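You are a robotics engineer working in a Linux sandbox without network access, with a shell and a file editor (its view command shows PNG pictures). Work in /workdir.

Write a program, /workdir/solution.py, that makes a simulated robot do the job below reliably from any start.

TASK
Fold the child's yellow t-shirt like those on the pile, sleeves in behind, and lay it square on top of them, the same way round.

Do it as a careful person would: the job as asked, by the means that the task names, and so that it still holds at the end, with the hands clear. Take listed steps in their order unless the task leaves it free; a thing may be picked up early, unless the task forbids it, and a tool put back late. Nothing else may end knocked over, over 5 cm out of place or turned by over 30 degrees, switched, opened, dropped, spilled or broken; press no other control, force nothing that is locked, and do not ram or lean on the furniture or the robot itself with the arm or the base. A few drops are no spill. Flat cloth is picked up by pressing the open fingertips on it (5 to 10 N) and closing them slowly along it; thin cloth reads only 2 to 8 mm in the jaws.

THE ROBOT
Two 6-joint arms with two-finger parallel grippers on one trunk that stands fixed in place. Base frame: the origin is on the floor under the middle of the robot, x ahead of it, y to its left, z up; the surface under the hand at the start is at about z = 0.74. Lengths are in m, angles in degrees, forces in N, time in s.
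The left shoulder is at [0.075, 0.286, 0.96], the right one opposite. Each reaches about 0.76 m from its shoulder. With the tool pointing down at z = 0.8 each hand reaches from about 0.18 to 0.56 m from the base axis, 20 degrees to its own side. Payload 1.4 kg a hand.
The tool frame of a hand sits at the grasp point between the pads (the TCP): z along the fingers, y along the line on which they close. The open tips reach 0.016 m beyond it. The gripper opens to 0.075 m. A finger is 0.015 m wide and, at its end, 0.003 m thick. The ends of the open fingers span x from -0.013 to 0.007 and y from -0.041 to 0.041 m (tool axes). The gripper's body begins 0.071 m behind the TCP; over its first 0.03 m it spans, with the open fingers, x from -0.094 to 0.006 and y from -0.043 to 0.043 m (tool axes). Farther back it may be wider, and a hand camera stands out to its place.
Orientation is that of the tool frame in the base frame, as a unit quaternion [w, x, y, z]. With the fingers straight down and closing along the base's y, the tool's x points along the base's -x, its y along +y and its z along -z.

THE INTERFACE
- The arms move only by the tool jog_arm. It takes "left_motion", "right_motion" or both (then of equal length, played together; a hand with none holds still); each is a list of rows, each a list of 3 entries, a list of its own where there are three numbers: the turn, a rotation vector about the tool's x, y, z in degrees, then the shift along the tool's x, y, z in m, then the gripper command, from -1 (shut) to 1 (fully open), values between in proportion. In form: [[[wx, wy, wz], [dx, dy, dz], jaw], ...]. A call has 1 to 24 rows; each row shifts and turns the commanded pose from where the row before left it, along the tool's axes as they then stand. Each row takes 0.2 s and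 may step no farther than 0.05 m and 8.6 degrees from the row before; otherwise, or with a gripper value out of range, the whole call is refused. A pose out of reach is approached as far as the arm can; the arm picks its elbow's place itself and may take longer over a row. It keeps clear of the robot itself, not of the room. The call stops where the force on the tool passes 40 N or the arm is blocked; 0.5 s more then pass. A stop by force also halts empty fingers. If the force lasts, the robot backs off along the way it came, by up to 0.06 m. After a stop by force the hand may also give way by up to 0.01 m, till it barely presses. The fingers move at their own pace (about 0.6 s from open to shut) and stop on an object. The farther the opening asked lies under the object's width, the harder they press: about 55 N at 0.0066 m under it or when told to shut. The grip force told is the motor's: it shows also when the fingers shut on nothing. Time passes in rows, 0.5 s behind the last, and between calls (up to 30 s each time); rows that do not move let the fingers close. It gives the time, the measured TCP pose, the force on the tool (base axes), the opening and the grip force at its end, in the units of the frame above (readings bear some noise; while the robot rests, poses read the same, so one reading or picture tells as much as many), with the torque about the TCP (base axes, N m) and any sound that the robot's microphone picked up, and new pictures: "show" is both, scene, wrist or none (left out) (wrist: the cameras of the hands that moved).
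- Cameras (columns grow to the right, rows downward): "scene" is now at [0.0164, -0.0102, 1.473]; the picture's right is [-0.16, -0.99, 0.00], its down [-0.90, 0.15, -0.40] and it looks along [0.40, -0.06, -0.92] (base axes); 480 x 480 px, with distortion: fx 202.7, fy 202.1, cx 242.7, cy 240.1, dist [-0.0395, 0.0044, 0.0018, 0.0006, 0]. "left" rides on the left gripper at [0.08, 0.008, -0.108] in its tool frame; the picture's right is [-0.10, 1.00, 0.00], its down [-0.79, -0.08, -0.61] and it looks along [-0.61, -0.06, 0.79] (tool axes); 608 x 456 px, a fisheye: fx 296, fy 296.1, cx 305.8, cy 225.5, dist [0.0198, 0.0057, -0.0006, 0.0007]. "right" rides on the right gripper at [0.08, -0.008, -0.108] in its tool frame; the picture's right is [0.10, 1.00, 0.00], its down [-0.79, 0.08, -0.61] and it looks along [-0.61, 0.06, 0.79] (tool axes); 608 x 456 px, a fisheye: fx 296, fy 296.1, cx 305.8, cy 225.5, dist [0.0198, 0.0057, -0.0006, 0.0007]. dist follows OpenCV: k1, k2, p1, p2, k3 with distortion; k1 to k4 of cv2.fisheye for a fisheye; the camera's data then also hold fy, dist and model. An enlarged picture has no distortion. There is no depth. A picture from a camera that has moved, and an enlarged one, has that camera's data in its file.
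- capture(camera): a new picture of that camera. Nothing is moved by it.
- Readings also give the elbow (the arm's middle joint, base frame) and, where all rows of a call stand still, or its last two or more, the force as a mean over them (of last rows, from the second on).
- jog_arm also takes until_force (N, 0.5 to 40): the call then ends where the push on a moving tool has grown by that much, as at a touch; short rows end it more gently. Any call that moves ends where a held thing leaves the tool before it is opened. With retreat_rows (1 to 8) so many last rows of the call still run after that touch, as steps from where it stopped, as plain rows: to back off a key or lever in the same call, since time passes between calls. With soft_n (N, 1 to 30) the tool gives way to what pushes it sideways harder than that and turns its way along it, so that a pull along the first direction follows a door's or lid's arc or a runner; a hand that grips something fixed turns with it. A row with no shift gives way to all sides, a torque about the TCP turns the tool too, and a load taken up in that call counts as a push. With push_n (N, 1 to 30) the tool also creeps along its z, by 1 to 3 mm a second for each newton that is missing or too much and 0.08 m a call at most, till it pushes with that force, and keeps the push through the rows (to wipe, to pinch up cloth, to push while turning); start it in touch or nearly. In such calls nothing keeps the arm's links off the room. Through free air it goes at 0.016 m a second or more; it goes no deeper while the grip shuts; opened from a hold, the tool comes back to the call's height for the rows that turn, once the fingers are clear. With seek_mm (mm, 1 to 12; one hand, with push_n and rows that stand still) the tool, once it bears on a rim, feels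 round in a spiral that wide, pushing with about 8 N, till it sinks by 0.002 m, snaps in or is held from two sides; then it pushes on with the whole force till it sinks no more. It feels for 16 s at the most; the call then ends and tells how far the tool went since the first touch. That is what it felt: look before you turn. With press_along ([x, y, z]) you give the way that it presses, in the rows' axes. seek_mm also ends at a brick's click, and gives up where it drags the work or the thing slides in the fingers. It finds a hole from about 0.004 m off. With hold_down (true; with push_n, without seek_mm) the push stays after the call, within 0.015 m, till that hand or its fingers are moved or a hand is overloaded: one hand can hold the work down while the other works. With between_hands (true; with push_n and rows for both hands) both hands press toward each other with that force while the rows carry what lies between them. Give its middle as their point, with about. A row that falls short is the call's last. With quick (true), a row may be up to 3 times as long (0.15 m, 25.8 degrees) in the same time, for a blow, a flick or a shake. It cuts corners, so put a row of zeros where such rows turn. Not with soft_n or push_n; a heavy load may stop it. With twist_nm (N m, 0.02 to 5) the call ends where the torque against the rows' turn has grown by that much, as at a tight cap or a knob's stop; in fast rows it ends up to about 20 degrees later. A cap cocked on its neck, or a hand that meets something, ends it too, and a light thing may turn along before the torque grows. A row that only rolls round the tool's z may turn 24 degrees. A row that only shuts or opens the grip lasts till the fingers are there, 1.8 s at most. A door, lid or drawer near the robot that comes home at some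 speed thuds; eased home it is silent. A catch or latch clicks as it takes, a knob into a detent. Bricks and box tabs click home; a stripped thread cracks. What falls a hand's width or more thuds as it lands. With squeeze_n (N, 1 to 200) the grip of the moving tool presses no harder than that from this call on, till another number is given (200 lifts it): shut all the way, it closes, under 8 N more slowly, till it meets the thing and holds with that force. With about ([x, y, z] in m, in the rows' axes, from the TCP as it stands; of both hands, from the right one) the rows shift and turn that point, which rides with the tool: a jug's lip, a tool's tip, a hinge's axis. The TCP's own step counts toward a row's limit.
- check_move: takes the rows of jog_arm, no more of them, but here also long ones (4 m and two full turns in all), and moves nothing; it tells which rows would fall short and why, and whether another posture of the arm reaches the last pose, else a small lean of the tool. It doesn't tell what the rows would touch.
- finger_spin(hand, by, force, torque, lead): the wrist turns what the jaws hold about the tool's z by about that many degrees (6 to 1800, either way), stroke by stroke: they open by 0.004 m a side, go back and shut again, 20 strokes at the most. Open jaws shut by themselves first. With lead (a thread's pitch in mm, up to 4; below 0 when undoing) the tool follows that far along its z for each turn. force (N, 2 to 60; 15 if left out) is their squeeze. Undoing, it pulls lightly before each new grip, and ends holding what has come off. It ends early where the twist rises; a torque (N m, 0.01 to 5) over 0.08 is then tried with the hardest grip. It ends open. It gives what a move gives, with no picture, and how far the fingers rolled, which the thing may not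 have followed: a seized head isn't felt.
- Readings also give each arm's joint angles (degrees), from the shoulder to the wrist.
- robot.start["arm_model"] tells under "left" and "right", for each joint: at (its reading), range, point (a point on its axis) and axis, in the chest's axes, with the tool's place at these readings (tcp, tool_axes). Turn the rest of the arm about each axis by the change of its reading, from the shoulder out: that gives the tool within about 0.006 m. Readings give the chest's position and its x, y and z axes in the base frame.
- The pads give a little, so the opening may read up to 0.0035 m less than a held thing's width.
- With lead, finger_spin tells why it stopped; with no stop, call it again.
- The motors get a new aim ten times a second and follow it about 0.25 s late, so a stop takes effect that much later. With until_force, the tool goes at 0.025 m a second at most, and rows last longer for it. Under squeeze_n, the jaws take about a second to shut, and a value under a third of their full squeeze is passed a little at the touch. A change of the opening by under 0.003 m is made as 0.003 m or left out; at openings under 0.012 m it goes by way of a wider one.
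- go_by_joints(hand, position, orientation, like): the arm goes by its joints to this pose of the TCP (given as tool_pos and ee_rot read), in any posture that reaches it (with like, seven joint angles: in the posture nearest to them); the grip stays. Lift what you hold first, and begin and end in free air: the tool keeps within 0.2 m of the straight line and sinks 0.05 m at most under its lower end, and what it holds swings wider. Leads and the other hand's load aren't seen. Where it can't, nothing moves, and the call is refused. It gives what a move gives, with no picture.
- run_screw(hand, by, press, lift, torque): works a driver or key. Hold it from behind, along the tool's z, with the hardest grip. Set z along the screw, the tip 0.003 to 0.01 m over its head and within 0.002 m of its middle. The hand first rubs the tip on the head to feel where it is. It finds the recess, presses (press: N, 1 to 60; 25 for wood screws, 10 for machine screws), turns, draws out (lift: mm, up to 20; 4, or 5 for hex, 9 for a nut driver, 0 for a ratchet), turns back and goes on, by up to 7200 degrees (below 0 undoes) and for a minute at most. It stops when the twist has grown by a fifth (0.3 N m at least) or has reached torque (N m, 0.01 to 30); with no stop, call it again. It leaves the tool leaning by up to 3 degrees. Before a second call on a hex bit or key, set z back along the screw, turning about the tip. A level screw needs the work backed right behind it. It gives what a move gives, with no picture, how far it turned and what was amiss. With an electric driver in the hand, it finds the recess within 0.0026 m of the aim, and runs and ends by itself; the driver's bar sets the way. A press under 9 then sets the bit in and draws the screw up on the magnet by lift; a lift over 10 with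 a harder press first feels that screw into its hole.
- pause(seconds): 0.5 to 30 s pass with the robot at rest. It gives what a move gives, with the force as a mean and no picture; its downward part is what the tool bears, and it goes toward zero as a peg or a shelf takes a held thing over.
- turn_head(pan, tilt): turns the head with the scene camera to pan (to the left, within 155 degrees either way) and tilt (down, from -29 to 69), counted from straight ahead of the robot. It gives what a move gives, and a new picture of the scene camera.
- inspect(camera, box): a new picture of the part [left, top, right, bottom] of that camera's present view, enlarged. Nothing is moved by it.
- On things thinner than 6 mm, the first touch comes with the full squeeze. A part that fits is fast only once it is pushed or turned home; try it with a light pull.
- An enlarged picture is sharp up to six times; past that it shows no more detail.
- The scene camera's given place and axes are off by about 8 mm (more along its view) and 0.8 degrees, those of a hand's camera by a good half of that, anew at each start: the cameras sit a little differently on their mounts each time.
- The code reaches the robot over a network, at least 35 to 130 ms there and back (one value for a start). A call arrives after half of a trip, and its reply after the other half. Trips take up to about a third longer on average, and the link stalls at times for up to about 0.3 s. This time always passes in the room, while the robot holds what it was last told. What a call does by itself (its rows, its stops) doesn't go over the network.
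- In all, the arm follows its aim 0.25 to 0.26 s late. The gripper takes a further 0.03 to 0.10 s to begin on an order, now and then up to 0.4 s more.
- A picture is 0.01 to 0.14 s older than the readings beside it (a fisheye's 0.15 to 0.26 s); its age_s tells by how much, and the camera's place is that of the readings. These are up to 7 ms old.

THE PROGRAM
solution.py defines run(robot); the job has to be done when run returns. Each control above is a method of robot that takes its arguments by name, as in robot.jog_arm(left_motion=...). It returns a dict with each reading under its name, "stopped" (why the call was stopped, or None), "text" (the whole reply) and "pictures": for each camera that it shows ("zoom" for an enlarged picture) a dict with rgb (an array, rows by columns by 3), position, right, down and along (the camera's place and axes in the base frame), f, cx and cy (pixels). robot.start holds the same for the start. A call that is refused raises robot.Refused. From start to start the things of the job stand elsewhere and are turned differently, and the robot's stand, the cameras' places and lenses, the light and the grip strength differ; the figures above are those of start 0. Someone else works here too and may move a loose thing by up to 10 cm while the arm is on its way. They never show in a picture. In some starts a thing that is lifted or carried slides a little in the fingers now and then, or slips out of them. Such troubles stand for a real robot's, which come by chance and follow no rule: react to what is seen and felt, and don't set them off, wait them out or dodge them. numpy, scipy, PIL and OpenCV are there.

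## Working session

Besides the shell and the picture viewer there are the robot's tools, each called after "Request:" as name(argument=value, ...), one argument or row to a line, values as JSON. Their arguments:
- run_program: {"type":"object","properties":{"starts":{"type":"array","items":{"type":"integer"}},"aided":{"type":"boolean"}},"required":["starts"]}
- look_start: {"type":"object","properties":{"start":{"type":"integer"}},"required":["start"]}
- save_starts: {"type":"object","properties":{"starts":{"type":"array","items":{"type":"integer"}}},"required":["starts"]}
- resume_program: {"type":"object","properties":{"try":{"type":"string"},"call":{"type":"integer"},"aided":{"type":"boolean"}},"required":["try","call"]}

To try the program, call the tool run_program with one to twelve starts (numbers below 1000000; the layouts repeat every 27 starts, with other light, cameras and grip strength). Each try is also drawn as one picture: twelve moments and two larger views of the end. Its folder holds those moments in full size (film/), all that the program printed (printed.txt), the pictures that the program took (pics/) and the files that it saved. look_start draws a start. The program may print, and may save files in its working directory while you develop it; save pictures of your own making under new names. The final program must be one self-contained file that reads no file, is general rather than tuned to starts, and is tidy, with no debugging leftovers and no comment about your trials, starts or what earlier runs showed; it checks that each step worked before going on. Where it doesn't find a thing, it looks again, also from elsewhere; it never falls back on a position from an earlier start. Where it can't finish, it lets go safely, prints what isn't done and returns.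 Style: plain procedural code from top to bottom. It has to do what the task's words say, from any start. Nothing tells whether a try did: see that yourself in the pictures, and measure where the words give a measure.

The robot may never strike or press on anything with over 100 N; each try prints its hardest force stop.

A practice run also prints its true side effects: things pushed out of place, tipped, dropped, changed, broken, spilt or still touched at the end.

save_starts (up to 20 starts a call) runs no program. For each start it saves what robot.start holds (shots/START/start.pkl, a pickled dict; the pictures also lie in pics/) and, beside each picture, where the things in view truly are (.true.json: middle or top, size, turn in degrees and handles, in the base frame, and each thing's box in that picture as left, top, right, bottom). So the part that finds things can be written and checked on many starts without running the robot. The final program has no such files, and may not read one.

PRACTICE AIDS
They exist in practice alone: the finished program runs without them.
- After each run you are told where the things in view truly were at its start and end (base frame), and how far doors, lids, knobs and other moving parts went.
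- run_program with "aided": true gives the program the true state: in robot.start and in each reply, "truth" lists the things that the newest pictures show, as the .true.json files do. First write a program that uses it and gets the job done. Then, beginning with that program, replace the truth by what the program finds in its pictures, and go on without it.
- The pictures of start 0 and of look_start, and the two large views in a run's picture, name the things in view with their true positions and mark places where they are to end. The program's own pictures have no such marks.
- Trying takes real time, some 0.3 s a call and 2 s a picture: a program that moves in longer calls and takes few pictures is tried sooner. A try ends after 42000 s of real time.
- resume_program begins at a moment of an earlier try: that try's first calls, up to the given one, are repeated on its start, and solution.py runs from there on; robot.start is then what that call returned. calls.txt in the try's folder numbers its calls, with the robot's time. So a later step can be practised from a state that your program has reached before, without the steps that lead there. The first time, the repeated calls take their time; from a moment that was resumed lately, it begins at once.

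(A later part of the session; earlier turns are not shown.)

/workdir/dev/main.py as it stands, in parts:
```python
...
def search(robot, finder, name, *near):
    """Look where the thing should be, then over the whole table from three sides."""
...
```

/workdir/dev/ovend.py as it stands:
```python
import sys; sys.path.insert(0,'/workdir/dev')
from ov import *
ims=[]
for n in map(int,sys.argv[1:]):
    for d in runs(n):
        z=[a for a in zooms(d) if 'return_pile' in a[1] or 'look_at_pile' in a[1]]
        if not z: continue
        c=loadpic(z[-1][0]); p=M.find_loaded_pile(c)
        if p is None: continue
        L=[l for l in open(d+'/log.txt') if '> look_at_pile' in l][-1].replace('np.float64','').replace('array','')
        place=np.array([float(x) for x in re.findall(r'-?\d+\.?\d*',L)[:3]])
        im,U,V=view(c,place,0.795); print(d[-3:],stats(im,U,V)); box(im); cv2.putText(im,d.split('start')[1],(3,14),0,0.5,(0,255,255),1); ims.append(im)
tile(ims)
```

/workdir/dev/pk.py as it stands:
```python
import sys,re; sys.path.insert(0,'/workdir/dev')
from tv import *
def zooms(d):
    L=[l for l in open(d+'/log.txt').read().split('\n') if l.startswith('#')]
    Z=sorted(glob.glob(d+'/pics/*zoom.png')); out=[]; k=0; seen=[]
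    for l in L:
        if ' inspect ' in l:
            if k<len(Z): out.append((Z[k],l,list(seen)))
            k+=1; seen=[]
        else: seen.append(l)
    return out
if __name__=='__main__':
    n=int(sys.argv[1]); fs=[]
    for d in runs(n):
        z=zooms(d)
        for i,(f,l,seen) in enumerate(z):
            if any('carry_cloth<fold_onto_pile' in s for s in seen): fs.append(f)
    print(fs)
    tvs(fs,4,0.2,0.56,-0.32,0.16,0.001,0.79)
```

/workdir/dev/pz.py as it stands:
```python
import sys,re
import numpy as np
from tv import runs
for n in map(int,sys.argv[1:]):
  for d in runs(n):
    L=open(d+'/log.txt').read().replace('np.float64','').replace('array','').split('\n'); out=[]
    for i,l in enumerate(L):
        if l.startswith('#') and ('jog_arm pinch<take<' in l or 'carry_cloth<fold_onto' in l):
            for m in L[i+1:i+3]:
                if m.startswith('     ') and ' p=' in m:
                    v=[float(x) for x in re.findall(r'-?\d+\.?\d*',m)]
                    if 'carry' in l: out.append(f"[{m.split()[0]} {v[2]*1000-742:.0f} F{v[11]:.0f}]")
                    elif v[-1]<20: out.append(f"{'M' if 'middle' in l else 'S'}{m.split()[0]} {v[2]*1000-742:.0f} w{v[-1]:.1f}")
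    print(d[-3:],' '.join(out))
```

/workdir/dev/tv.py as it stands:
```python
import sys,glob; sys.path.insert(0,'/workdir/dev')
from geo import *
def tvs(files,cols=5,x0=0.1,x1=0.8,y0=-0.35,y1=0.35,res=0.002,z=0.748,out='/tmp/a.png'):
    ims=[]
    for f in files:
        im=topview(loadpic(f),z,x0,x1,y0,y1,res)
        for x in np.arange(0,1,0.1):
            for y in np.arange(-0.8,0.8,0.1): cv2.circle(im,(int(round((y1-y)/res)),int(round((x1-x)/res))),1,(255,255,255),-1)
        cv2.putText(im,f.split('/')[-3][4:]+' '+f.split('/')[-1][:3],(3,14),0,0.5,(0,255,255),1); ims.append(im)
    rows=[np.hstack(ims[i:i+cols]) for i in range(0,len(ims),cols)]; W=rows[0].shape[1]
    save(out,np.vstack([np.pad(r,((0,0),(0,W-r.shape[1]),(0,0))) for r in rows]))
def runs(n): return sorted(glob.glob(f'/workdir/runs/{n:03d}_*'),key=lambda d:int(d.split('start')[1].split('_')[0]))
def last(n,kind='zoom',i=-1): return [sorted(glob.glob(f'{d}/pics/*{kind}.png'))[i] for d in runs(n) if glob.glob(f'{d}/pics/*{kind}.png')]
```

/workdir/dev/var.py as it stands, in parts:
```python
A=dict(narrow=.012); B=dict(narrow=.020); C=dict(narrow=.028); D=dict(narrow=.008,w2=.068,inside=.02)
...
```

Request:
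run_program(
  starts=[406,408,410,412,416,417,419,421,423,425,428,431],
)

```text
start 406: the program ran to its end; ended at 301 s after 140 calls; force stops 0; side effects: none; picture: runs/041_start406/film.png
truly, at the start (base frame, m): yellow t-shirt middle [0.452, 0.035, 0.742], its own corners (two of the hem, then the upper outer ends) [[0.225, 0.208, 0.742], [0.216, -0.125, 0.742], [0.559, -0.22, 0.743], [0.574, 0.284, 0.743]], the middle of its top edge [0.655, 0.029, 0.742], 100% lying open; folded teal t-shirt middle [0.369, -0.397, 0.771], turned -93.0 degrees; folded white t-shirt middle [0.379, -0.397, 0.75], turned -96.0 degrees
truly, at the end (base frame, m): yellow t-shirt middle [0.337, -0.393, 0.793], its own corners (two of the hem, then the upper outer ends) [[0.43, -0.311, 0.788], [0.45, -0.429, 0.788], [0.387, -0.349, 0.787], [0.383, -0.435, 0.796]], the middle of its top edge [0.443, -0.373, 0.785], 27% lying open; folded teal t-shirt middle [0.342, -0.405, 0.771], turned -90.0 degrees; folded white t-shirt middle [0.347, -0.399, 0.75], turned -90.0 degrees
Not done: the shirt is on the pile, but an edge is 2.7 cm off.

start 408: the program ran to its end; ended at 534 s after 262 calls; force stops 0; side effects: none; picture: runs/041_start408/film.png
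truly, at the start (base frame, m): yellow t-shirt middle [0.488, -0.017, 0.742], its own corners (two of the hem, then the upper outer ends) [[0.255, 0.147, 0.742], [0.258, -0.186, 0.742], [0.605, -0.268, 0.743], [0.6, 0.237, 0.743]], the middle of its top edge [0.691, -0.015, 0.742], 100% lying open; folded teal t-shirt middle [0.354, -0.462, 0.771], turned -87.0 degrees; folded white t-shirt middle [0.365, -0.457, 0.75], turned -90.0 degrees
truly, at the end (base frame, m): yellow t-shirt middle [0.34, -0.443, 0.795], its own corners (two of the hem, then the upper outer ends) [[0.444, -0.368, 0.778], [0.449, -0.481, 0.792], [0.365, -0.39, 0.787], [0.35, -0.498, 0.814]], the middle of its top edge [0.44, -0.427, 0.789], 28% lying open; folded teal t-shirt middle [0.336, -0.455, 0.771], turned -84.0 degrees; folded white t-shirt middle [0.347, -0.446, 0.75], turned -90.0 degrees
Not done: the shirt is on the pile, but an edge is 2.9 cm off.

start 410: the program ran to its end; ended at 325 s after 161 calls; force stops 0; side effects: none; picture: runs/041_start410/film.png
truly, at the start (base frame, m): yellow t-shirt middle [0.438, -0.012, 0.742], its own corners (two of the hem, then the upper outer ends) [[0.195, 0.137, 0.742], [0.219, -0.195, 0.742], [0.57, -0.256, 0.743], [0.535, 0.247, 0.743]], the middle of its top edge [0.64, 0.002, 0.742], 100% lying open; folded teal t-shirt middle [0.441, -0.393, 0.771], turned -65.0 degrees; folded white t-shirt middle [0.448, -0.387, 0.75], turned -68.0 degrees
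truly, at the end (base frame, m): yellow t-shirt middle [0.421, -0.405, 0.796], its own corners (two of the hem, then the upper outer ends) [[0.49, -0.309, 0.793], [0.534, -0.4, 0.787], [0.435, -0.346, 0.79], [0.449, -0.466, 0.796]], the middle of its top edge [0.535, -0.402, 0.791], 27% lying open; folded teal t-shirt middle [0.426, -0.39, 0.771], turned -70.0 degrees; folded white t-shirt middle [0.433, -0.391, 0.75], turned -68.0 degrees
Done: the shirt is folded and lies square on the pile.

start 412: the program ran to its end; ended at 509 s after 249 calls; force stops 0; side effects: none; picture: runs/041_start412/film.png
truly, at the start (base frame, m): yellow t-shirt middle [0.466, -0.05, 0.742], its own corners (two of the hem, then the upper outer ends) [[0.236, 0.118, 0.742], [0.233, -0.214, 0.742], [0.579, -0.303, 0.743], [0.583, 0.201, 0.743]], the middle of its top edge [0.669, -0.052, 0.742], 100% lying open; folded teal t-shirt middle [0.389, -0.471, 0.771], turned -88.0 degrees; folded white t-shirt middle [0.399, -0.467, 0.75], turned -91.0 degrees
truly, at the end (base frame, m): yellow t-shirt middle [0.363, -0.473, 0.795], its own corners (two of the hem, then the upper outer ends) [[0.469, -0.455, 0.795], [0.465, -0.507, 0.789], [0.396, -0.411, 0.789], [0.395, -0.525, 0.799]], the middle of its top edge [0.471, -0.448, 0.797], 27% lying open; folded teal t-shirt middle [0.372, -0.469, 0.771], turned -87.0 degrees; folded white t-shirt middle [0.381, -0.466, 0.75], turned -89.0 degrees
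Done: the shirt is folded and lies square on the pile.

start 416: the program ran to its end; ended at 408 s after 197 calls; force stops 0; side effects: none; picture: runs/041_start416/film.png
truly, at the start (base frame, m): yellow t-shirt middle [0.444, -0.122, 0.742], its own corners (two of the hem, then the upper outer ends) [[0.21, 0.041, 0.742], [0.215, -0.292, 0.742], [0.562, -0.373, 0.743], [0.555, 0.132, 0.743]], the middle of its top edge [0.647, -0.119, 0.742], 100% lying open; folded teal t-shirt middle [0.414, -0.578, 0.771], turned -70.0 degrees; folded white t-shirt middle [0.423, -0.569, 0.75], turned -72.0 degrees
truly, at the end (base frame, m): yellow t-shirt middle [0.383, -0.557, 0.794], its own corners (two of the hem, then the upper outer ends) [[0.448, -0.467, 0.787], [0.5, -0.573, 0.791], [0.43, -0.52, 0.787], [0.436, -0.591, 0.812]], the middle of its top edge [0.493, -0.527, 0.784], 28% lying open; folded teal t-shirt middle [0.396, -0.566, 0.771], turned -76.0 degrees; folded white t-shirt middle [0.397, -0.56, 0.75], turned -72.0 degrees
Not done: the shirt is on the pile, but an edge is 2.9 cm off.

start 417: the program ran to its end; ended at 381 s after 182 calls; force stops 0; side effects: none; picture: runs/041_start417/film.png
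truly, at the start (base frame, m): yellow t-shirt middle [0.419, -0.058, 0.742], its own corners (two of the hem, then the upper outer ends) [[0.202, 0.127, 0.742], [0.175, -0.204, 0.742], [0.513, -0.318, 0.743], [0.554, 0.185, 0.743]], the middle of its top edge [0.621, -0.074, 0.742], 100% lying open; folded teal t-shirt middle [0.321, -0.515, 0.771], turned -104.0 degrees; folded white t-shirt middle [0.331, -0.515, 0.75], turned -106.0 degrees
truly, at the end (base frame, m): yellow t-shirt middle [0.3, -0.503, 0.796], its own corners (two of the hem, then the upper outer ends) [[0.417, -0.493, 0.795], [0.406, -0.545, 0.795], [0.315, -0.461, 0.791], [0.292, -0.567, 0.797]], the middle of its top edge [0.403, -0.524, 0.798], 24% lying open; folded teal t-shirt middle [0.318, -0.505, 0.771], turned -102.0 degrees; folded white t-shirt middle [0.325, -0.51, 0.75], turned -105.0 degrees
Done: the shirt is folded and lies square on the pile.

start 419: the program ran to its end; ended at 364 s after 168 calls; force stops 0; side effects: none; picture: runs/041_start419/film.png
truly, at the start (base frame, m): yellow t-shirt middle [0.443, 0.071, 0.742], its own corners (two of the hem, then the upper outer ends) [[0.217, 0.244, 0.742], [0.207, -0.089, 0.742], [0.55, -0.185, 0.743], [0.565, 0.319, 0.743]], the middle of its top edge [0.646, 0.065, 0.742], 100% lying open; folded teal t-shirt middle [0.434, -0.3, 0.771], turned -87.0 degrees; folded white t-shirt middle [0.445, -0.294, 0.75], turned -90.0 degrees
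truly, at the end (base frame, m): yellow t-shirt middle [0.412, -0.299, 0.792], its own corners (two of the hem, then the upper outer ends) [[0.536, -0.227, 0.779], [0.497, -0.43, 0.753], [0.462, -0.263, 0.788], [0.441, -0.347, 0.794]], the middle of its top edge [0.516, -0.287, 0.789], 30% lying open
Done: the shirt is folded and lies square on the pile.

start 421: the program ran to its end; ended at 406 s after 204 calls; force stops 1, the hardest at 40 N; side effects: tee pile was pushed out of place; picture: runs/041_start421/film.png
truly, at the start (base frame, m): yellow t-shirt middle [0.496, -0.105, 0.742], its own corners (two of the hem, then the upper outer ends) [[0.265, 0.063, 0.742], [0.264, -0.27, 0.742], [0.609, -0.358, 0.743], [0.612, 0.147, 0.743]], the middle of its top edge [0.699, -0.106, 0.742], 100% lying open; folded teal t-shirt middle [0.443, -0.538, 0.771], turned -94.0 degrees; folded white t-shirt middle [0.453, -0.539, 0.75], turned -97.0 degrees
truly, at the end (base frame, m): yellow t-shirt middle [0.358, -0.328, 0.79], its own corners (two of the hem, then the upper outer ends) [[0.403, -0.241, 0.787], [0.451, -0.302, 0.788], [0.386, -0.268, 0.795], [0.405, -0.367, 0.807]], the middle of its top edge [0.45, -0.259, 0.768], 25% lying open; folded teal t-shirt middle [0.383, -0.373, 0.771], turned -57.0 degrees; folded white t-shirt middle [0.388, -0.365, 0.75], turned -57.0 degrees
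Not done: the pile isn't back in its place (the pile doesn't come to its place).

start 423: the program ran to its end; ended at 386 s after 178 calls; force stops 0; side effects: none; picture: runs/041_start423/film.png
truly, at the start (base frame, m): yellow t-shirt middle [0.512, -0.112, 0.742], its own corners (two of the hem, then the upper outer ends) [[0.287, 0.063, 0.742], [0.275, -0.27, 0.742], [0.617, -0.369, 0.743], [0.636, 0.136, 0.743]], the middle of its top edge [0.715, -0.12, 0.742], 100% lying open
truly, at the end (base frame, m): yellow t-shirt middle [0.506, -0.518, 0.792], its own corners (two of the hem, then the upper outer ends) [[0.628, -0.514, 0.789], [0.557, -0.655, 0.75], [0.541, -0.443, 0.784], [0.519, -0.567, 0.791]], the middle of its top edge [0.623, -0.509, 0.794], 30% lying open; folded teal t-shirt middle [0.519, -0.52, 0.771], turned -103.0 degrees
Done: the shirt is folded and lies square on the pile.

start 425: the program ran to its end; ended at 579 s after 286 calls; force stops 0; side effects: none; picture: runs/041_start425/film.png
truly, at the start (base frame, m): yellow t-shirt middle [0.436, -0.069, 0.742], its own corners (two of the hem, then the upper outer ends) [[0.205, 0.098, 0.742], [0.204, -0.235, 0.742], [0.55, -0.322, 0.743], [0.552, 0.183, 0.743]], the middle of its top edge [0.639, -0.07, 0.742], 100% lying open; folded teal t-shirt middle [0.367, -0.455, 0.771], turned -95.0 degrees; folded white t-shirt middle [0.377, -0.457, 0.75], turned -98.0 degrees
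truly, at the end (base frame, m): yellow t-shirt middle [0.35, -0.445, 0.796], its own corners (two of the hem, then the upper outer ends) [[0.454, -0.411, 0.79], [0.446, -0.473, 0.791], [0.388, -0.392, 0.791], [0.375, -0.498, 0.8]], the middle of its top edge [0.458, -0.437, 0.789], 24% lying open; folded teal t-shirt middle [0.352, -0.445, 0.771], turned -88.0 degrees; folded white t-shirt middle [0.358, -0.442, 0.75], turned -90.0 degrees
Done: the shirt is folded and lies square on the pile.

start 428: the program ran to its end; ended at 280 s after 128 calls; force stops 0; side effects: none; picture: runs/041_start428/film.png
truly, at the start (base frame, m): yellow t-shirt middle [0.484, 0.096, 0.742], its own corners (two of the hem, then the upper outer ends) [[0.258, 0.27, 0.742], [0.247, -0.062, 0.742], [0.59, -0.16, 0.743], [0.607, 0.344, 0.743]], the middle of its top edge [0.687, 0.089, 0.742], 100% lying open; folded teal t-shirt middle [0.366, -0.262, 0.771], turned -80.0 degrees; folded white t-shirt middle [0.377, -0.25, 0.75], turned -83.0 degrees
truly, at the end (base frame, m): yellow t-shirt middle [0.336, -0.273, 0.795], its own corners (two of the hem, then the upper outer ends) [[0.418, -0.235, 0.787], [0.426, -0.36, 0.787], [0.376, -0.235, 0.801], [0.389, -0.332, 0.797]], the middle of its top edge [0.433, -0.249, 0.806], 26% lying open; folded teal t-shirt middle [0.358, -0.262, 0.771], turned -86.0 degrees; folded white t-shirt middle [0.368, -0.258, 0.75], turned -87.0 degrees
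Done: the shirt is folded and lies square on the pile.

start 431: the program ran to its end; ended at 337 s after 157 calls; force stops 0; side effects: none; picture: runs/041_start431/film.png
truly, at the start (base frame, m): yellow t-shirt middle [0.416, -0.076, 0.742], its own corners (two of the hem, then the upper outer ends) [[0.183, 0.088, 0.742], [0.186, -0.245, 0.742], [0.533, -0.327, 0.743], [0.528, 0.178, 0.743]], the middle of its top edge [0.619, -0.074, 0.742], 100% lying open; folded teal t-shirt middle [0.474, -0.469, 0.771], turned -115.0 degrees; folded white t-shirt middle [0.482, -0.465, 0.75], turned -118.0 degrees
truly, at the end (base frame, m): yellow t-shirt middle [0.427, -0.461, 0.795], its own corners (two of the hem, then the upper outer ends) [[0.541, -0.487, 0.788], [0.499, -0.536, 0.789], [0.457, -0.393, 0.786], [0.427, -0.523, 0.796]], the middle of its top edge [0.535, -0.497, 0.793], 25% lying open; folded teal t-shirt middle [0.471, -0.468, 0.771], turned -110.0 degrees; folded white t-shirt middle [0.473, -0.471, 0.75], turned -112.0 degrees
Not done: the shirt is on the pile, but an edge is 3.5 cm off.
```

```bash
cd /workdir; python3 dev/ov.py 41 | cut -c1-190; cp /tmp/a.png /tmp/o41.png; python3 dev/ovend.py 41 >/dev/null; cp /tmp/a.png /tmp/e41.png; cd dev; python3 pl.py 41 | grep '=='; python3 pz.py 41 | sed 's/\[[^]]*\]//g; s/S[rl] [^ ]* w[^ ]* //g' | tr -s ' ' | tr '\n' ';'; grep -h 'packet_offset [0-9]\|return_pile [-0-9]' ../runs/041_*/log.txt | tr -s ' ' | tr '\n' ' '
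```

```text
406 strip hd +3 hem u 188 v -2 | u -122..125 v 125..-93 L 247 W 218 fold l/r -122 -104 sides@fold [ 87. -93.] @sh [124. -92.] apple v -1
408 strip hd -1 hem u 169 v +3 | u -111..110 v 124..-89 L 221 W 213 fold l/r -110 -96 sides@fold [ 92. -86.] @sh [117. -85.] apple v -6
410 strip hd +1 hem u 196 v -3 | u -119..119 v 104..-121 L 238 W 225 fold l/r -113 -57 sides@fold [ 78. -97.] @sh [ 102. -120.] apple v -24
412 strip hd +6 hem u 195 v +5 | u -116..127 v 108..-108 L 243 W 216 fold l/r -116 -49 sides@fold [ 73. -95.] @sh [ 106. -107.] apple v -26
416 strip hd +4 hem u 175 v +11 | u -117..115 v 124..-96 L 232 W 220 fold l/r -117 -103 sides@fold [103. -87.] @sh [117. -90.] apple v -7
417 strip hd -4 hem u 176 v -6 | u -125..108 v 88..-98 L 233 W 186 fold l/r -125 -71 sides@fold [ 79. -91.] @sh [ 87. -97.] apple v -17
419 strip hd +4 hem u 176 v -2 | u -116..107 v 118..-110 L 223 W 228 fold l/r -115 -115 sides@fold [ 95. -97.] @sh [ 113. -104.] apple v -6
421 strip hd +7 hem u 188 v +7 | u -119..116 v 100..-105 L 235 W 205 fold l/r -113 -117 sides@fold [ 85. -98.] @sh [  99. -103.] apple v -14
423 strip hd +3 hem u 179 v +4 | u -124..123 v 114..-107 L 247 W 221 fold l/r -112 -123 sides@fold [  85. -104.] @sh [ 113. -103.] apple v -3
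425 strip hd +3 hem u 181 v -1 | u -108..123 v 98..-100 L 231 W 198 fold l/r -108 -108 sides@fold [ 83. -87.] @sh [ 95. -97.] apple v -14
428 strip hd +5 hem u 173 v +13 | u -137..98 v 91..-111 L 235 W 202 fold l/r -102 -136 sides@fold [  82. -105.] @sh [  90. -105.] apple v 4
431 strip hd +2 hem u 173 v -6 | u -138..83 v 87..-103 L 221 W 190 fold l/r -133 -138 sides@fold [ 68. -95.] @sh [ 81. -83.] apple v -18
== 406 home  [0.351, -0.402, -4.041 pushes 4 3
== 408 home  [0.344, -0.445, 2.971 pushes 13 4
== 410 home  [0.446, -0.391, 24.398 pushes 3 5
== 412 home  [0.387, -0.47, 0.986 pushes 11 5
== 416 home  [0.403, -0.563, 20.605 pushes 5 6
== 417 home  [0.309, -0.53, -14.047 pushes 6 4
== 419 home  [0.433, -0.304, 3.406 pushes 6 3
== 421 home  [0.436, -0.525, -3.868 pushes 6 4
== 423 home  [0.52, -0.524, -21.055 pushes 5 5
== 425 home  [0.373, -0.469, -6.286 pushes 14 5
== 428 home  [0.381, -0.275, 10.36 pushes 3 2
== 431 home  [0.463, -0.47, -25.351 pushes 3 5
406 Ml 16 w3.5 Mr 28 w6.4 ;408 Ml 16 w4.2 Mr 24 w4.6 ;410 Ml 17 w3.2 Mr 18 w1.7 Mr 18 w0.0 Mr 17 w2.7 ;412 Ml 16 w3.8 Mr 38 w3.8 ;416 Ml 17 w4.0 Mr 20 w6.1 ;417 Ml 17 w3.1 Mr 33 w6.7 ;419 Ml 15 w5.8 Mr 23 w6.7 ;421 Ml 16 w3.8 Mr 27 w3.2 ;423 Ml 17 w5.6 Mr 27 w6.8 ;425 Ml 18 w7.2 Mr 30 w3.2 ;428 Ml 16 w6.9 Mr 32 w6.7 ;431 Ml 18 w4.1 Mr 25 w6.2 ; > packet_offset 0.027  > return_pile 0.003  > packet_offset 0.029  > return_pile 0.014  > packet_offset 0.023  > return_pile 0.005  > packet_offset 0.011  > return_pile -0.002  > packet_offset 0.029  > return_pile 0.017  > packet_offset 0.012  > return_pile 0.001  > packet_offset 0.021  > return_pile -0.0  > packet_offset 0.011  > packet_offset 0.015  > return_pile -0.005  > packet_offset 0.007  > return_pile 0.007  > packet_offset 0.02  > return_pile -0.008  > packet_offset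 0.035  > return_pile 0.001 
```

View /tmp/o41.png

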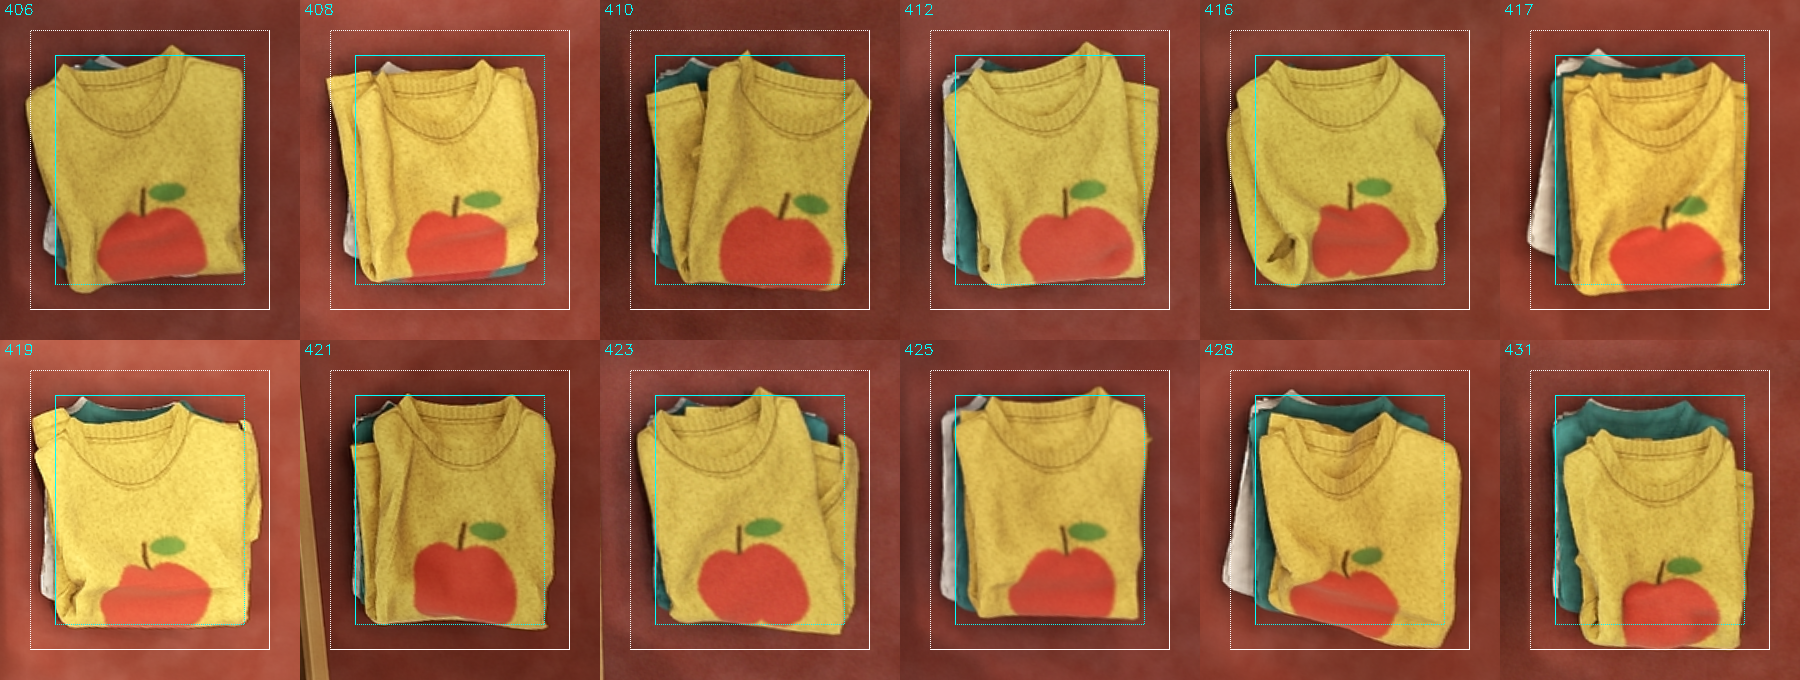

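```bash
cd /workdir/dev; python3 pl.py 41 i 408 412 425 | sed 's/\[0\.[0-9]* 0 *\]//' | cut -c1-150; python3 pl.py 41 o 421 | cut -c1-200; grep -A1 'STOP' ../runs/041_start421/log.txt | grep -A1 'limit' | cut -c1-330
```

```text
== 408 home  [0.344, -0.445, 2.971 pushes 13 4
  rw(4,-0)@90/-7/7.8+0t+0 [ -6. 16. -10] [0.6 0.6 0.4]  -> [ 0.323 -0.371 45.355] E [-2. -7.] 4.6
  r(-15,19)@0/-5/5.3+1t+0 [-2. 13. -6] [ 0.3 0.3 -0.2]  -> [ 0.345 -0.309 71.599] E [13. 15.] 7.4
  rw(4,-0)@0/1/7.1-5t+0 [-3. 12. -4] [ 0.3 1 -0.5]  -> [ 0.374 -0.247 69.549] E [-3. -3.] 5.2
  rw(4,-0)@0/-3/8.5-3t+0 [-4. 9. -6] [ 0.3 1.5 -0.5]  -> [ 0.374 -0.163 90.245] E [ 0. 17.] 3.5
  rw(4,-0)@180/5/1.5-3t+0 [-6. 6. -7] [ 1 -0 0.3]  -> [ 0.369 -0.181 82.755] E [ 4. -4.] -2.2
  rw(4,-0)@0/5/1.2-5t+3 [-4. 6. -3] [ 0.2 1.4 -1 ]  -> [ 0.373 -0.172 77.685] E [-2. -2.] -0.8
  rw(4,-0)@0/-4/2.5-4t+2 [-6. 6. -6] [-0.3 1.1 -0.5]  -> [ 0.369 -0.145 86.675] E [2. 7.] 1.4
  rw(4,-0)@180/-2/10.7-5t+0 [-1. 5. -8] [0.2 1.5 0.5] [1. 0] -> [ 0.384 -0.245 100.45 ] E [-6. 7.] -2.5
  rw(4,-0)@0/5/5.9-3t+3 [-4. 8. -5] [ 1.1 1.3 -0.6]  -> [ 0.397 -0.192 79.567] E [ -3. -14.] 0.0
  rw(4,-0)@0/-5/3.3-1t+3 [-7. 9. -6] [-0.6 1 -0.2]  -> [ 0.396 -0.156 86.465] E [2. 3.] -4.9
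  rw(4,0)@180/-4/1.2-2t-2 [-3. 4. -6] [ 0.4 0.9 -0.2] [1. 0] -> [ 0.402 -0.172 91.181] E [4. 6.] 1.0
  rw(4,0)@0/-4/1.2-4t-0 [-8. 8. -6] [-0.8 0.9 -0.4]  -> [ 0.397 -0.161 96.7 ] E [-0. 4.] 1.8
  rw(4,-0)@0/5/1.2-4t+3 [-7. 4. -4] [ 0.6 0.8 -0.9]  -> [ 0.399 -0.147 91.343] E [ 2. -2.] -1.1
== 412 home  [0.387, -0.47, 0.986 pushes 11 5
  rw(4,-0)@90/6/7.1+0t+0 [6. 4. 4] [ 4.5 -1.2 1.2]  short -> [ 0.407 -0.396 -33.826] E [6. 2.] -3.2
  rw(4,-0)@90/-7/18.0-2t+0 [11. 12. 3] [1.4 3.7 0.1]  -> [ 0.375 -0.24 62.486] E [-4. -1.] 3.2
  rw(4,-0)@0/-5/7.8-1t+0 [5. 4. 6] [2.4 1.5 0.8]  -> [ 0.377 -0.166 86.098] E [-1. 18.] -1.9
  rw(4,-0)@180/1/2.5-0t+0 [ 3. -6. 7] [-0.5 0.2 -0 ] [1. 0] -> [ 0.373 -0.197 84.624] E [ 6. -1.] -0.1
  rw(4,0)@180/5/2.5-3t-0 [ 2. -5. 10] [1.1 0.3 0.5]  -> [ 0.367 -0.218 74.572] E [-3. -3.] -0.5
  rw(4,-0)@0/2/2.9-1t+0 [1. 5. 5] [1.6 0.9 0.9]  -> [ 0.379 -0.193 68.579] E [-2. -4.] -1.2
  rw(4,0)@0/-5/3.8-0t-1 [5. 4. 7] [1.5 2.4 0.8]  -> [ 0.374 -0.159 84.469] E [-4. 14.] 1.4
  rw(4,-0)@180/-1/6.5+1t+0 [ 4. -8. 8] [0 0.4 0.2] [1. 0] -> [ 0.375 -0.229 93.556] E [5. 6.] 5.5
  rw(4,0)@0/5/3.8-1t-1 [3. 4. 7] [2.5 1.2 1 ]  -> [ 0.384 -0.189 77.882] E [ 3. -6.] -1.2
  rw(4,0)@0/-4/2.9-2t-0 [5. 3. 7] [1.9 1.9 0.7]  -> [ 0.384 -0.161 89.097] E [-1. 4.] 3.3
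  rw(4,0)@180/5/1.2-1t-0 [ 5. -5. 9] [0.3 0.9 0.8] [1. 0] -> [ 0.38 -0.175 82.778] E [ 3. -3.] -2.4
== 425 home  [0.373, -0.469, -6.286 pushes 14 5
  rw(4,-0)@90/5/5.9+0t+0 [19. 7. -1] [5.1 0.6 2.4]  -> [ 0.393 -0.418 -32.968] E [-3. -4.] -4.6
  rw(4,-0)@90/-7/16.0+1t+0 [19. 11. -4] [1.6 2.2 2 ]  -> [ 0.36 -0.275 22.849] E [8. 7.] -28.0
  rw(4,-0)@270/-2/7.1-2t+0 [ 10. -30. -2] [-2.2 1.5 1.6]  -> [ 0.392 -0.323 31.89 ] E [-13. 6.] -1.6
  rw(4,1)@90/-7/3.3+3t-12 [8. 0. 6] [1.1 2.9 2.5]  -> [ 0.368 -0.302 55.029] E [-1. 5.] 5.7
  rw(4,-0)@0/-4/9.2+3t+0 [16. 4. -0] [2.9 1.3 2.7]  -> [ 0.379 -0.221 84.367] E [-7. 22.] 3.7
  rw(4,-0)@180/5/6.5+6t+0 [ 7. -32. 9] [1 1.7 2.1]  -> [ 0.348 -0.266 59.667] E [ -9. -17.] 0.7
  r(4,38)@0/4/1.5+10t+0 [21. -0. 7] [3.7 0.5 1.5]  -> [ 0.385 -0.235 59.091] E [ 31. -14.] 3.6
  rw(4,-0)@0/-5/3.8+10t+2 [12. -1. -0] [2.6 0.9 2.6]  -> [ 0.402 -0.195 71.439] E [ 6. -1.] -2.4
  rw(4,-0)@180/-5/2.5+7t+0 [ 11. -33. 5] [-0.9 1.7 1.3]  -> [ 0.407 -0.224 81.337] E [ 3. 11.] 1.5
  rw(4,-0)@0/-4/3.3+6t+1 [14. -2. 2] [2.2 2.7 2.3]  -> [ 0.395 -0.188 94.889] E [ 4. 14.] 4.3
  rw(4,-0)@180/5/1.2+5t+0 [ 10. -33. 9] [0.3 1.5 1.9]  -> [ 0.392 -0.193 90.267] E [-7. -4.] 0.1
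  rw(4,-0)@0/5/1.2+8t+0 [11. -2. 0] [1.3 2.8 1.7]  -> [ 0.396 -0.18 78.558] E [ 2. -3.] -7.0
  rw(4,-0)@180/-2/3.8+7t+1 [ 11. -34. 6] [-0.5 1.7 1.7]  -> [ 0.392 -0.217 88.947] E [-0. 3.] 6.2
  rw(4,0)@0/2/2.5+7t-4 [10. -2. 2] [2.3 2.1 2.2]  -> [ 0.394 -0.189 87.505] E [ 3. -0.] 2.8
== 421 home  [0.436, -0.525, -3.868 pushes 6 4
  rw(10,-0)@180/5/7.8+0t+0 [ 8. -7. -10] [-4.6 1.6 0.8] [0.78 0 ] -> [ 0.338 -0.254 65.186] E [ 22. -14.] 9.0
  rw(10,-0)@0/0/11.5-8t+0 [ 8. -7. -10] [-4.6 1.6 0.8] [0.78 0 ] -> [ 0.393 -0.161 67.844] E [ -7. -11.] 2.7
  l(16,19)@180/5/4.3-5t+0 [ 8. -7. -10] [-4.6 1.6 0.8] [0.78 0 ] -> [ 0.338 -0.212 7.776] E [ 32. -18.] -44.5
  rw(10,-0)@270/-2/15.0-5t+0 [ 8. -7. -10] [-4.6 1.6 0.8] [0.78 0 ] STOP#182 -> [ 0.306 -0.275 -45.519] E [-107. -32.] -74.3
#182 jog_arm push_pile<slide_pile<return_pile t=368.2 real=3411 STOP=stopped in row 2 (right hand): the force on the tool passed its limit at 40 N (the readings are from after the stop); the commanded pose is now the measured one
     r p=[ 0.312 -0.082  0.789] e=[ 7. -2. 50.] rot=[-2. -3.  1.] F=[0.1, 0.6, -1.3] w=74.9
```

```bash
cd /workdir; python3 - <<'E'
import sys; sys.path.insert(0,'/workdir/dev')
from pk import *
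import main as M
d=[r for r in runs(41) if r.endswith('421')][0]
z=zooms(d); k=[i for i,(f,l,seen) in enumerate(z) if any('carry_cloth<fold_onto_pile' in s for s in seen)][0]
fs=[f for f,l,s in z[k:] if 'look_at_pile' in l]; print(len(fs))
tvs(fs[:6],6,0.15,0.55,-0.5,0.0,0.0016,0.79)
E
sed -n '/#16[3-9] /,/#18[3-4] /p' runs/041_start421/log.txt | sed 's/np.float64//g; s/array//g; s/ rot=[^F]*F/ F/' | grep -A1 'push_pile<\|find_loaded' | grep -v '^--\|^#' | cut -c1-130 | head -40; cat dev/reg.py
```

```text
14
     l p=[ 0.492 -0.053  0.781] e=[-3. -1.  3.] F=[-1.4, 0.4, 0.2] w=0.0
     l p=[ 0.494 -0.054  0.756] e=[-1. -2. 19.] F=[3.8, 0.4, 3.1] w=0.0
     l p=[ 0.494 -0.054  0.756] e=[-1. -2. 19.] F=[3.8, -0.3, 3.6] w=0.0
     l p=[ 0.487 -0.075  0.762] e=[ 2. -0. -1.] F=[-1.4, 1.8, -0.1] w=0.0
     l p=[ 0.484 -0.115  0.768] e=[ 7. 15.  5.] F=[-2.2, 0.8, 0.5] w=0.0
     l p=[ 0.478 -0.137  0.768] e=[3. 4. 3.] F=[-2.7, 4.2, 3.1] w=0.0
     l p=[ 0.492 -0.118  0.87 ] e=[-0. -2. -9.] F=[1.3, -0.4, -0.4] w=0.0
   > find_loaded_pile None
   > find_loaded_pile None
   > find_loaded_pile None
   > find_loaded_pile {'place': [0.338, -0.212, 8.213], 'length': 0.325, 'width': 0.28}
   > look_at_pile (([ 0.338, -0.212,  7.776]), 'err n,t,deg', ([ 32., -18.]), (-44.5))
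     r p=[ 0.307 -0.082  0.867] e=[ 2. -2. -1.] F=[0.7, 0.6, 0.8] w=74.9
     l p=[0.157 0.604 1.002] F=[-0.7, -0.4, 0.3] q=[-71.9, 20.7, 0.0, 75.0, 84.3, 89.9, -2.7] rot=[0.0, -0.568, 0.823, -0.001]
     r p=[ 0.302 -0.084  0.793] e=[-3. -4. 14.] F=[-8.9, 9.8, 28.6] w=74.2
     r p=[ 0.312 -0.082  0.789] e=[ 7. -2. 50.] F=[0.1, 0.6, -1.3] w=74.9
import glob,re,ast,numpy as np,sys
np.set_printoptions(precision=2,suppress=True,linewidth=170)
rows=[]
num=lambda s:[float(x) for x in re.findall(r'-?\d+\.?\d*',s)]
for d in sorted(glob.glob('runs/0[3-9][0-9]_*')):
    if int(d[5:8])<33: continue
    try:
        L=open(d+'/log.txt').read().split('\n'); src=open(d+'/solution.py').read()
        T=eval(re.search(r'^T = (dict\(.*?\))\n\n',src,re.S|re.M).group(1)); T.update(ast.literal_eval(L[0].split(' ',2)[2]) or {})
        w=[l for l in L if '> find_strip' in l][0]; W=np.array(num(w.split("'widths': ")[1])[:9])*1000
        i=[k for k,l in enumerate(L) if 'set_jaws<fold_sleeves' in l][0]
        lev={}
        for k,l in enumerate(L[:i]):
            if 'pinch<take' in l: lev[L[k+1].strip()[0]]=num(L[k+1])[:3]
        he={}
        for l in L[:i]:
            if '> hand_error' in l: he[l.split("'")[1][0]]=num(l.replace('float64',''))[:6]
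        zl,zr=num(L[i+1])[2],num(L[i+2])[2]
        rows.append((d[5:8]+d[-3:],T['hrev'],T['back'],T['more'],zl,zr,he['l'],he['r'],W,lev))
    except Exception as e: print(d,'skip',type(e).__name__)
print(len(rows))
for hand,cols in(('l',[6,7,8]),('r',[0,1])):
    X=[];y=[]
    for n,h,b,m,zl,zr,el,er,W,lev in rows:
        e=el if hand=='l' else er; m=m*(hand=='l')
        X.append([1,(h+m-.157)*1e3,(b+m-.185)*1e3,((zl if hand=='l' else zr)-.767)*1e3,*e]); y.append(W[cols].mean())
    X=np.array(X);y=np.array(y)
    for use in([0,1,2],[0,1,2,3],[0,1,2,3,4],[0,1,2,3,5],[0,1,2,3,6],[0,1,2,3,7],[0,1,2,3,8],[0,1,2,3,9]):
        c=np.linalg.lstsq(X[:,use],y,rcond=None)[0]; r=y-X[:,use]@c; print(hand,use,c,'sd %.1f'%np.sqrt((r**2).sum()/(len(y)-len(use))))
if '-v' in sys.argv:
  for r in rows: print(r[0],r[1:6],r[8])
```

View /tmp/a.png

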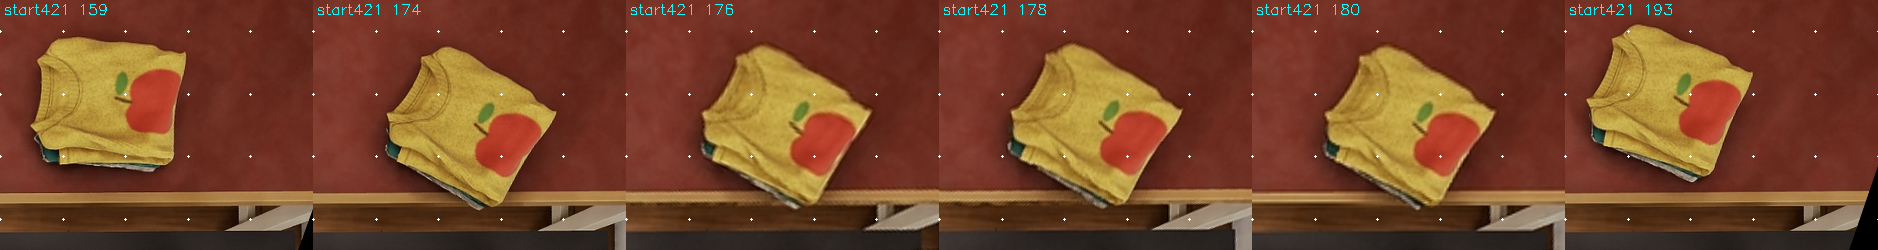

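```bash
cd /workdir; cat > dev/preg.py <<'E'
import sys,re,glob,numpy as np
rows=[]
for n in map(int,sys.argv[1:]):
  for d in sorted(glob.glob(f'/workdir/runs/{n:03d}_*')):
    ld=0; cur=None
    for l in open(d+'/log.txt'):
        l=l.replace('np.float64','').replace('array','')
        if 'fold_onto_pile' in l: ld=1
        if '> push_pile' in l:
            m=re.search(r"'(\w+)', '([rl])(w?)\((-?\d+),(-?\d+)\)@(\d+)/(-?\d+)/([\d.]+)([-+]\d+)(?:t([-+]\d+))?",l)
            cur=m and m[1]=='made' and [ld,m[3]=='w',int(m[4]),int(m[5]),int(m[6]),int(m[7])*10,float(m[8])*10,int(m[9]),int(m[10] or 0)]
        if '> look_at_pile' in l and 'err' in l and cur:
            e=[float(x) for x in re.findall(r'-?\d+\.?\d*',l.split("deg'")[1])]; rows.append(cur+e); cur=None
R=np.array(rows,float); print(len(R))
def fit(X,y):
    w=np.ones(len(y))
    for _ in range(10):
        b=np.linalg.lstsq(X*w[:,None],y*w,rcond=None)[0]; r=y-X@b; s=1.48*np.median(abs(r))+1e-6; w=1/np.sqrt(1+(r/2/s)**2)
    return f"{np.round(b,2).tolist()} sd {1.48*np.median(abs(y)):.1f}->{s:.1f}"
for wide in (1,0):
  for faces in ((0,),(180,),(90,270)):
    for ld in (0,1):
        k=(R[:,0]==ld)&(R[:,1]==wide)&np.isin(R[:,4],faces); A=R[k]
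        if len(A)<6: continue
        off,L,sl,tw,n,t,dg=A[:,5:].T; turn=-off*L/89**2; one=np.ones(len(A))
        print('wide' if wide else 'shut',faces,'L' if ld else 'U',len(A),'n',fit(np.c_[one,turn**2],n-sl),'t',fit(np.c_[one,turn],t),'deg',fit(np.c_[one,np.degrees(turn)/10],dg))
E
python3 dev/preg.py 36 37 38 39 41; cat dev/mc.py | head -60
```

```text
import sys,time,json,numpy as np
sys.path.insert(0,'/workdir/dev')
from dry2 import homeof,truthof,trueframe,M
PLAN=M.plan_pushes; CHART=M.chart_pushers
def sim(n,phase,N=20,verbose=False):
    c,u,v=trueframe(truthof(n)['yellow t-shirt']); mid,hd=homeof(n); rng=np.random.default_rng(n)
    table=M.distances((M.GRID[...,0]>c[0]-0.03)&(M.GRID[...,1]>mid[1]-0.2)); M.look=lambda *a:None; M.find_table=lambda _:table; M.stand_aside=lambda r:None
    hem=np.array([max(M.T['lane'],c[0]+0.075)-0.014,0.01]); a,b=M.axes(87); d=M.GRID-hem
    strip={'hem':hem,'heading':87,'edges':M.distances((d@a>0)&(d@a<0.43)&(abs(d@b)<0.09))}
    goal=np.r_[hem-0.18*a,87]; cache={}
    def once(name,f):
        def g(*a):
            if name not in cache: cache[name]=f(*a)
            return cache[name].copy()
        return g
    M.plan_pushes=once('p',PLAN); M.chart_pushers=once('c',CHART); out=[]
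    for k in range(N):
        home={'place':np.r_[mid,hd],'length':0.229,'width':0.189,'touched':True}
        P=[home['place'].copy() if phase=='i' else goal+rng.normal(size=3)*[0.012,0.015,4]]; ops=[]; s=1 if phase=='o' else 0.55
        M.now.update(loaded=False,askew=0.0,left_errors=[],right_errors=[]); bias=rng.normal(size=2)*0.008*s
        def pp(robot,size,pile,way,face,offset,length,*a):
            nn,tt=M.axes(P[0][2]+face); L=max(length+rng.normal()*0.007*s+bias@nn,0); q=np.array(M.slid(P[0],face,offset+(rng.normal()*0.008*s+bias@tt)*(0.3 if way[2] else 1),L))
            g=min(L/0.03,1)*s; q[:2]+=tt*rng.normal()*(0.007+0.03*L)*g; turn=q[2]-P[0][2]
            q[2]+=g*rng.normal()*(4 if way[2] else 6)+turn*(rng.normal()*0.12-(0.15 if way[2] else -0.1))
            P[0]=q; ops.append(f"{way[0][0]}{'w' if way[2] else ''}{np.degrees(np.arcsin(way[1][0,2])):.0f}@{face}/{offset*100:.0f}/{length*100:.0f}({q[0]:.2f},{q[1]:.2f},{q[2]:.0f})"); return 'made'
        M.push_pile=pp; M.search=lambda *a:dict(home,place=P[0]+rng.normal(size=3)*[0.001,0.001,0.5])
        try:
            if phase=='i': M.bring_pile(None,home,strip)
            else: M.return_pile(None,home,{'place':P[0]})
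            ok=True
        except M.Unfinished: ok=False
        e=P[0]-(goal if phase=='i' else np.r_[mid,hd]); out.append((len(ops),ok,np.hypot(*e[:2])*1000,abs(e[2]),sum('w' not in o for o in ops)))
        if verbose and (not ok or len(ops)>12): print('   ',ok,' '.join(ops))
    A=np.array(out,float); print(n,mid.round(2),round(hd),f'pushes {A[:,0].mean():.1f} max {A[:,0].max():.0f} leaned {A[:,4].mean():.1f} fail {1-A[:,1].mean():.2f} d {A[:,2].mean():.0f}/{A[:,2].max():.0f} turn {A[:,3].mean():.0f}/{A[:,3].max():.0f}',flush=True) if '-q' not in sys.argv else 0
    return A
if __name__=='__main__':
    for a in sys.argv[2:]:
        if '=' in a: k,v=a.split('='); M.T[k]=eval(v)
    ns=[int(a) for a in sys.argv[2:] if a.isdigit()] or range(27)
    A=np.vstack([sim(n,sys.argv[1],verbose='-v' in sys.argv) for n in ns])
    print('ALL',sys.argv[1:],f'pushes {A[:,0].mean():.2f} p95 {np.percentile(A[:,0],95)} leaned {A[:,4].mean():.2f} fail {1-A[:,1].mean():.3f} d {A[:,2].mean():.0f} >40: {(A[:,2]>40).mean():.3f} turn {A[:,3].mean():.0f} >25: {(A[:,3]>25).mean():.3f}')Traceback (most recent call last):
  File "/workdir/dev/preg.py", line 6, in <module>
    for l in open(d+'/log.txt'):
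             ~~~~^^^^^^^^^^^^^^
FileNotFoundError: [Errno 2] No such file or directory: '/workdir/runs/038_start423/log.txt'
```

```bash
cd /workdir; python3 dev/preg.py 36 37 39 41
```

```text
229
wide (0,) U 61 n [0.02, -6.82] sd 5.9->5.8 t [0.08, 28.22] sd 5.9->4.4 deg [1.03, 0.49] sd 3.3->2.0
wide (180,) U 22 n [4.94, -122.28] sd 8.9->4.0 t [2.37, 41.65] sd 5.9->3.3 deg [0.33, -0.13] sd 3.3->3.7
wide (180,) L 23 n [5.22, 0.59] sd 8.9->5.4 t [-10.31, -0.01] sd 14.8->5.5 deg [-3.39, -1.42] sd 5.6->5.8
wide (90, 270) U 38 n [-1.23, 0.91] sd 5.2->4.7 t [-0.4, 5.34] sd 7.4->5.8 deg [0.02, 0.59] sd 6.1->2.2
wide (90, 270) L 51 n [0.39, 0.27] sd 10.4->9.6 t [-0.46, 6.06] sd 4.4->4.4 deg [-1.02, -0.12] sd 3.0->3.2
shut (0,) U 7 n [19.48, -98.67] sd 16.3->3.8 t [-8.78, 69.79] sd 20.7->0.6 deg [3.33, 0.8] sd 5.3->3.7
shut (0,) L 8 n [-3.95, 414.25] sd 11.1->4.7 t [-0.11, 14.33] sd 2.2->1.5 deg [4.14, 2.46] sd 3.6->0.7
shut (90, 270) L 7 n [-0.82, -2.35] sd 3.0->2.7 t [-0.2, 11.62] sd 4.4->1.4 deg [0.15, 6.17] sd 13.9->3.2
```

```bash
cd /workdir; for r in 039_start431 040_start431 041_start431 041_start428; do echo $r; sed -n '/shifts_over_pile/,/packet_offset/p' runs/$r/log.txt | sed 's/np.float64//g; s/array//g; s/ rot=[^F]*F/ F/' | grep -A2 'hand_error (\|carry_cloth\|find_strip' | grep 'hand_error (\| p=\|find_strip' | grep -v 'w=[4-7][0-9]\.\|w=0.0\|w=2[0-9]' | cut -c1-110 | tr -s ' ' | (sed -n '1,5p;10,11p'); grep '> look_at_pile' runs/$r/log.txt | sed 's/np.float64//g; s/array//g' | awk -v n=$(sed -n '1,/shifts_over_pile/p' runs/$r/log.txt | grep -c '> look_at_pile') 'NR==n' | cut -c1-60; done
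```

```text
039_start431
 > hand_error ('right', 'ok', (([-1., -6., -0.]), ([ 1.7, -1.6, 3.5]), ([0.88, 0. ])))
 > hand_error ('left', 'ok', (([-6., -9., 6.]), ([-1.5, -3.2, 0.1]), ([0.87, 0. ])))
 > find_strip {'hem': [0.394, 0.008], 'heading': 89.298, 'length': 0.435, 'widths': [0.16, 0.156, 0.16, 0.15
 > hand_error ('left', 'ok', (([ 4., 0., -11.]), ([ 1.3, -0.5, -0.9]), ([0.87, 0. ])))
 > hand_error ('right', 'ok', (([ 8., -25., -1.]), ([-1.7, -0.6, 1.8]), ([0.84, 0. ])))
 l p=[ 0.446 -0.204 0.843] e=[ 1. 0. -1.] F=[-3.1, 2.6, 0.8] w=2.7
 r p=[ 0.331 -0.236 0.824] e=[-1. -1. 1.] F=[0.7, 0.0, 0.7] w=3.2
   > look_at_pile (([ 0.388, -0.16 , 89.089]), 'err n,t,deg'
040_start431
 > hand_error ('right', 'ok', (([-1., -5., -0.]), ([ 1.3, -1.8, 3.7]), ([0.87, 0. ])))
 l p=[0.15 0.601 1.001] e=[0. 1. 1.] F=[-0.4, -0.3, 0.5] w=30.0
 > hand_error ('left', 'ok', (([-5., -9., 7.]), ([-1. , -2.8, -0.4]), ([0.85, 0. ])))
 > find_strip {'hem': [0.394, 0.01], 'heading': 89.598, 'length': 0.429, 'widths': [0.17, 0.162, 0.162, 0.16
 l p=[0.446 0.26 0.88 ] e=[-2. -0. 3.] F=[0.1, 0.7, 1.0] w=37.8
 r p=[ 0.314 -0.005 0.858] e=[-4. -7. 1.] F=[1.5, 0.9, -0.3] w=2.7
 l p=[ 0.467 -0.152 0.851] e=[ 3. 8. -5.] F=[-3.9, 3.8, -0.3] w=2.4
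   > look_at_pile (([ 0.389, -0.148, 91.236]), 'err n,t,deg'
041_start431
 > hand_error ('right', 'ok', (([-0., -6., -0.]), ([ 1.7, -1.5, 3.4]), ([0.88, 0. ])))
 l p=[0.15 0.6 0.999] e=[-0. -0. -1.] F=[0.5, 0.5, -1.1] w=30.0
 > hand_error ('left', 'ok', (([-9., -6., 8.]), ([-1.6, -4.6, 0.4]), ([0.99, 0. ])))
 > find_strip {'hem': [0.387, 0.014], 'heading': 89.224, 'length': 0.435, 'widths': [0.178, 0.174, 0.174, 0.
 > hand_error ('left', 'ok', (([ 0., 2., -3.]), ([ 1.5, -3.7, -1. ]), ([0.8, 0. ])))
 r p=[ 0.324 -0.195 0.841] e=[7. 3. 2.] F=[2.5, 0.6, -0.6] w=5.1
 l p=[ 0.421 -0.21 0.851] e=[ 1. -1. -1.] F=[-0.6, -0.4, -0.4] w=3.8
   > look_at_pile (([ 0.372, -0.158, 87.109]), 'err n,t,deg'
041_start428
 > hand_error ('right', 'ok', (([ 21., -18., 2.]), ([5.2, 6.3, 0.7]), ([0.79, 0. ])))
 > hand_error ('left', 'ok', (([21., 1., 4.]), ([-0.4, -2.8, 1.4]), ([0.89, 0. ])))
 > find_strip {'hem': [0.434, -0.046], 'heading': 98.52, 'length': 0.419, 'widths': [0.186, 0.191, 0.176, 0.
 > hand_error ('left', 'ok', (([16., 8., 4.]), ([ 0. , -3.2, 0.3]), ([0.79, 0. ])))
 > hand_error ('right', 'ok', (([ 16., -48., -9.]), ([-5.4, 1.5, -0.1]), ([0.8, 0. ])))
 l p=[ 0.496 -0.271 0.866] e=[ -6. 1. -14.] F=[-5.3, 4.9, -0.1] w=2.9
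 r p=[ 0.377 -0.29 0.826] e=[8. 1. 3.] F=[2.1, 0.0, 2.0] w=3.7
   > look_at_pile (([ 0.456, -0.218, 93.205]), 'err n,t,deg'
```

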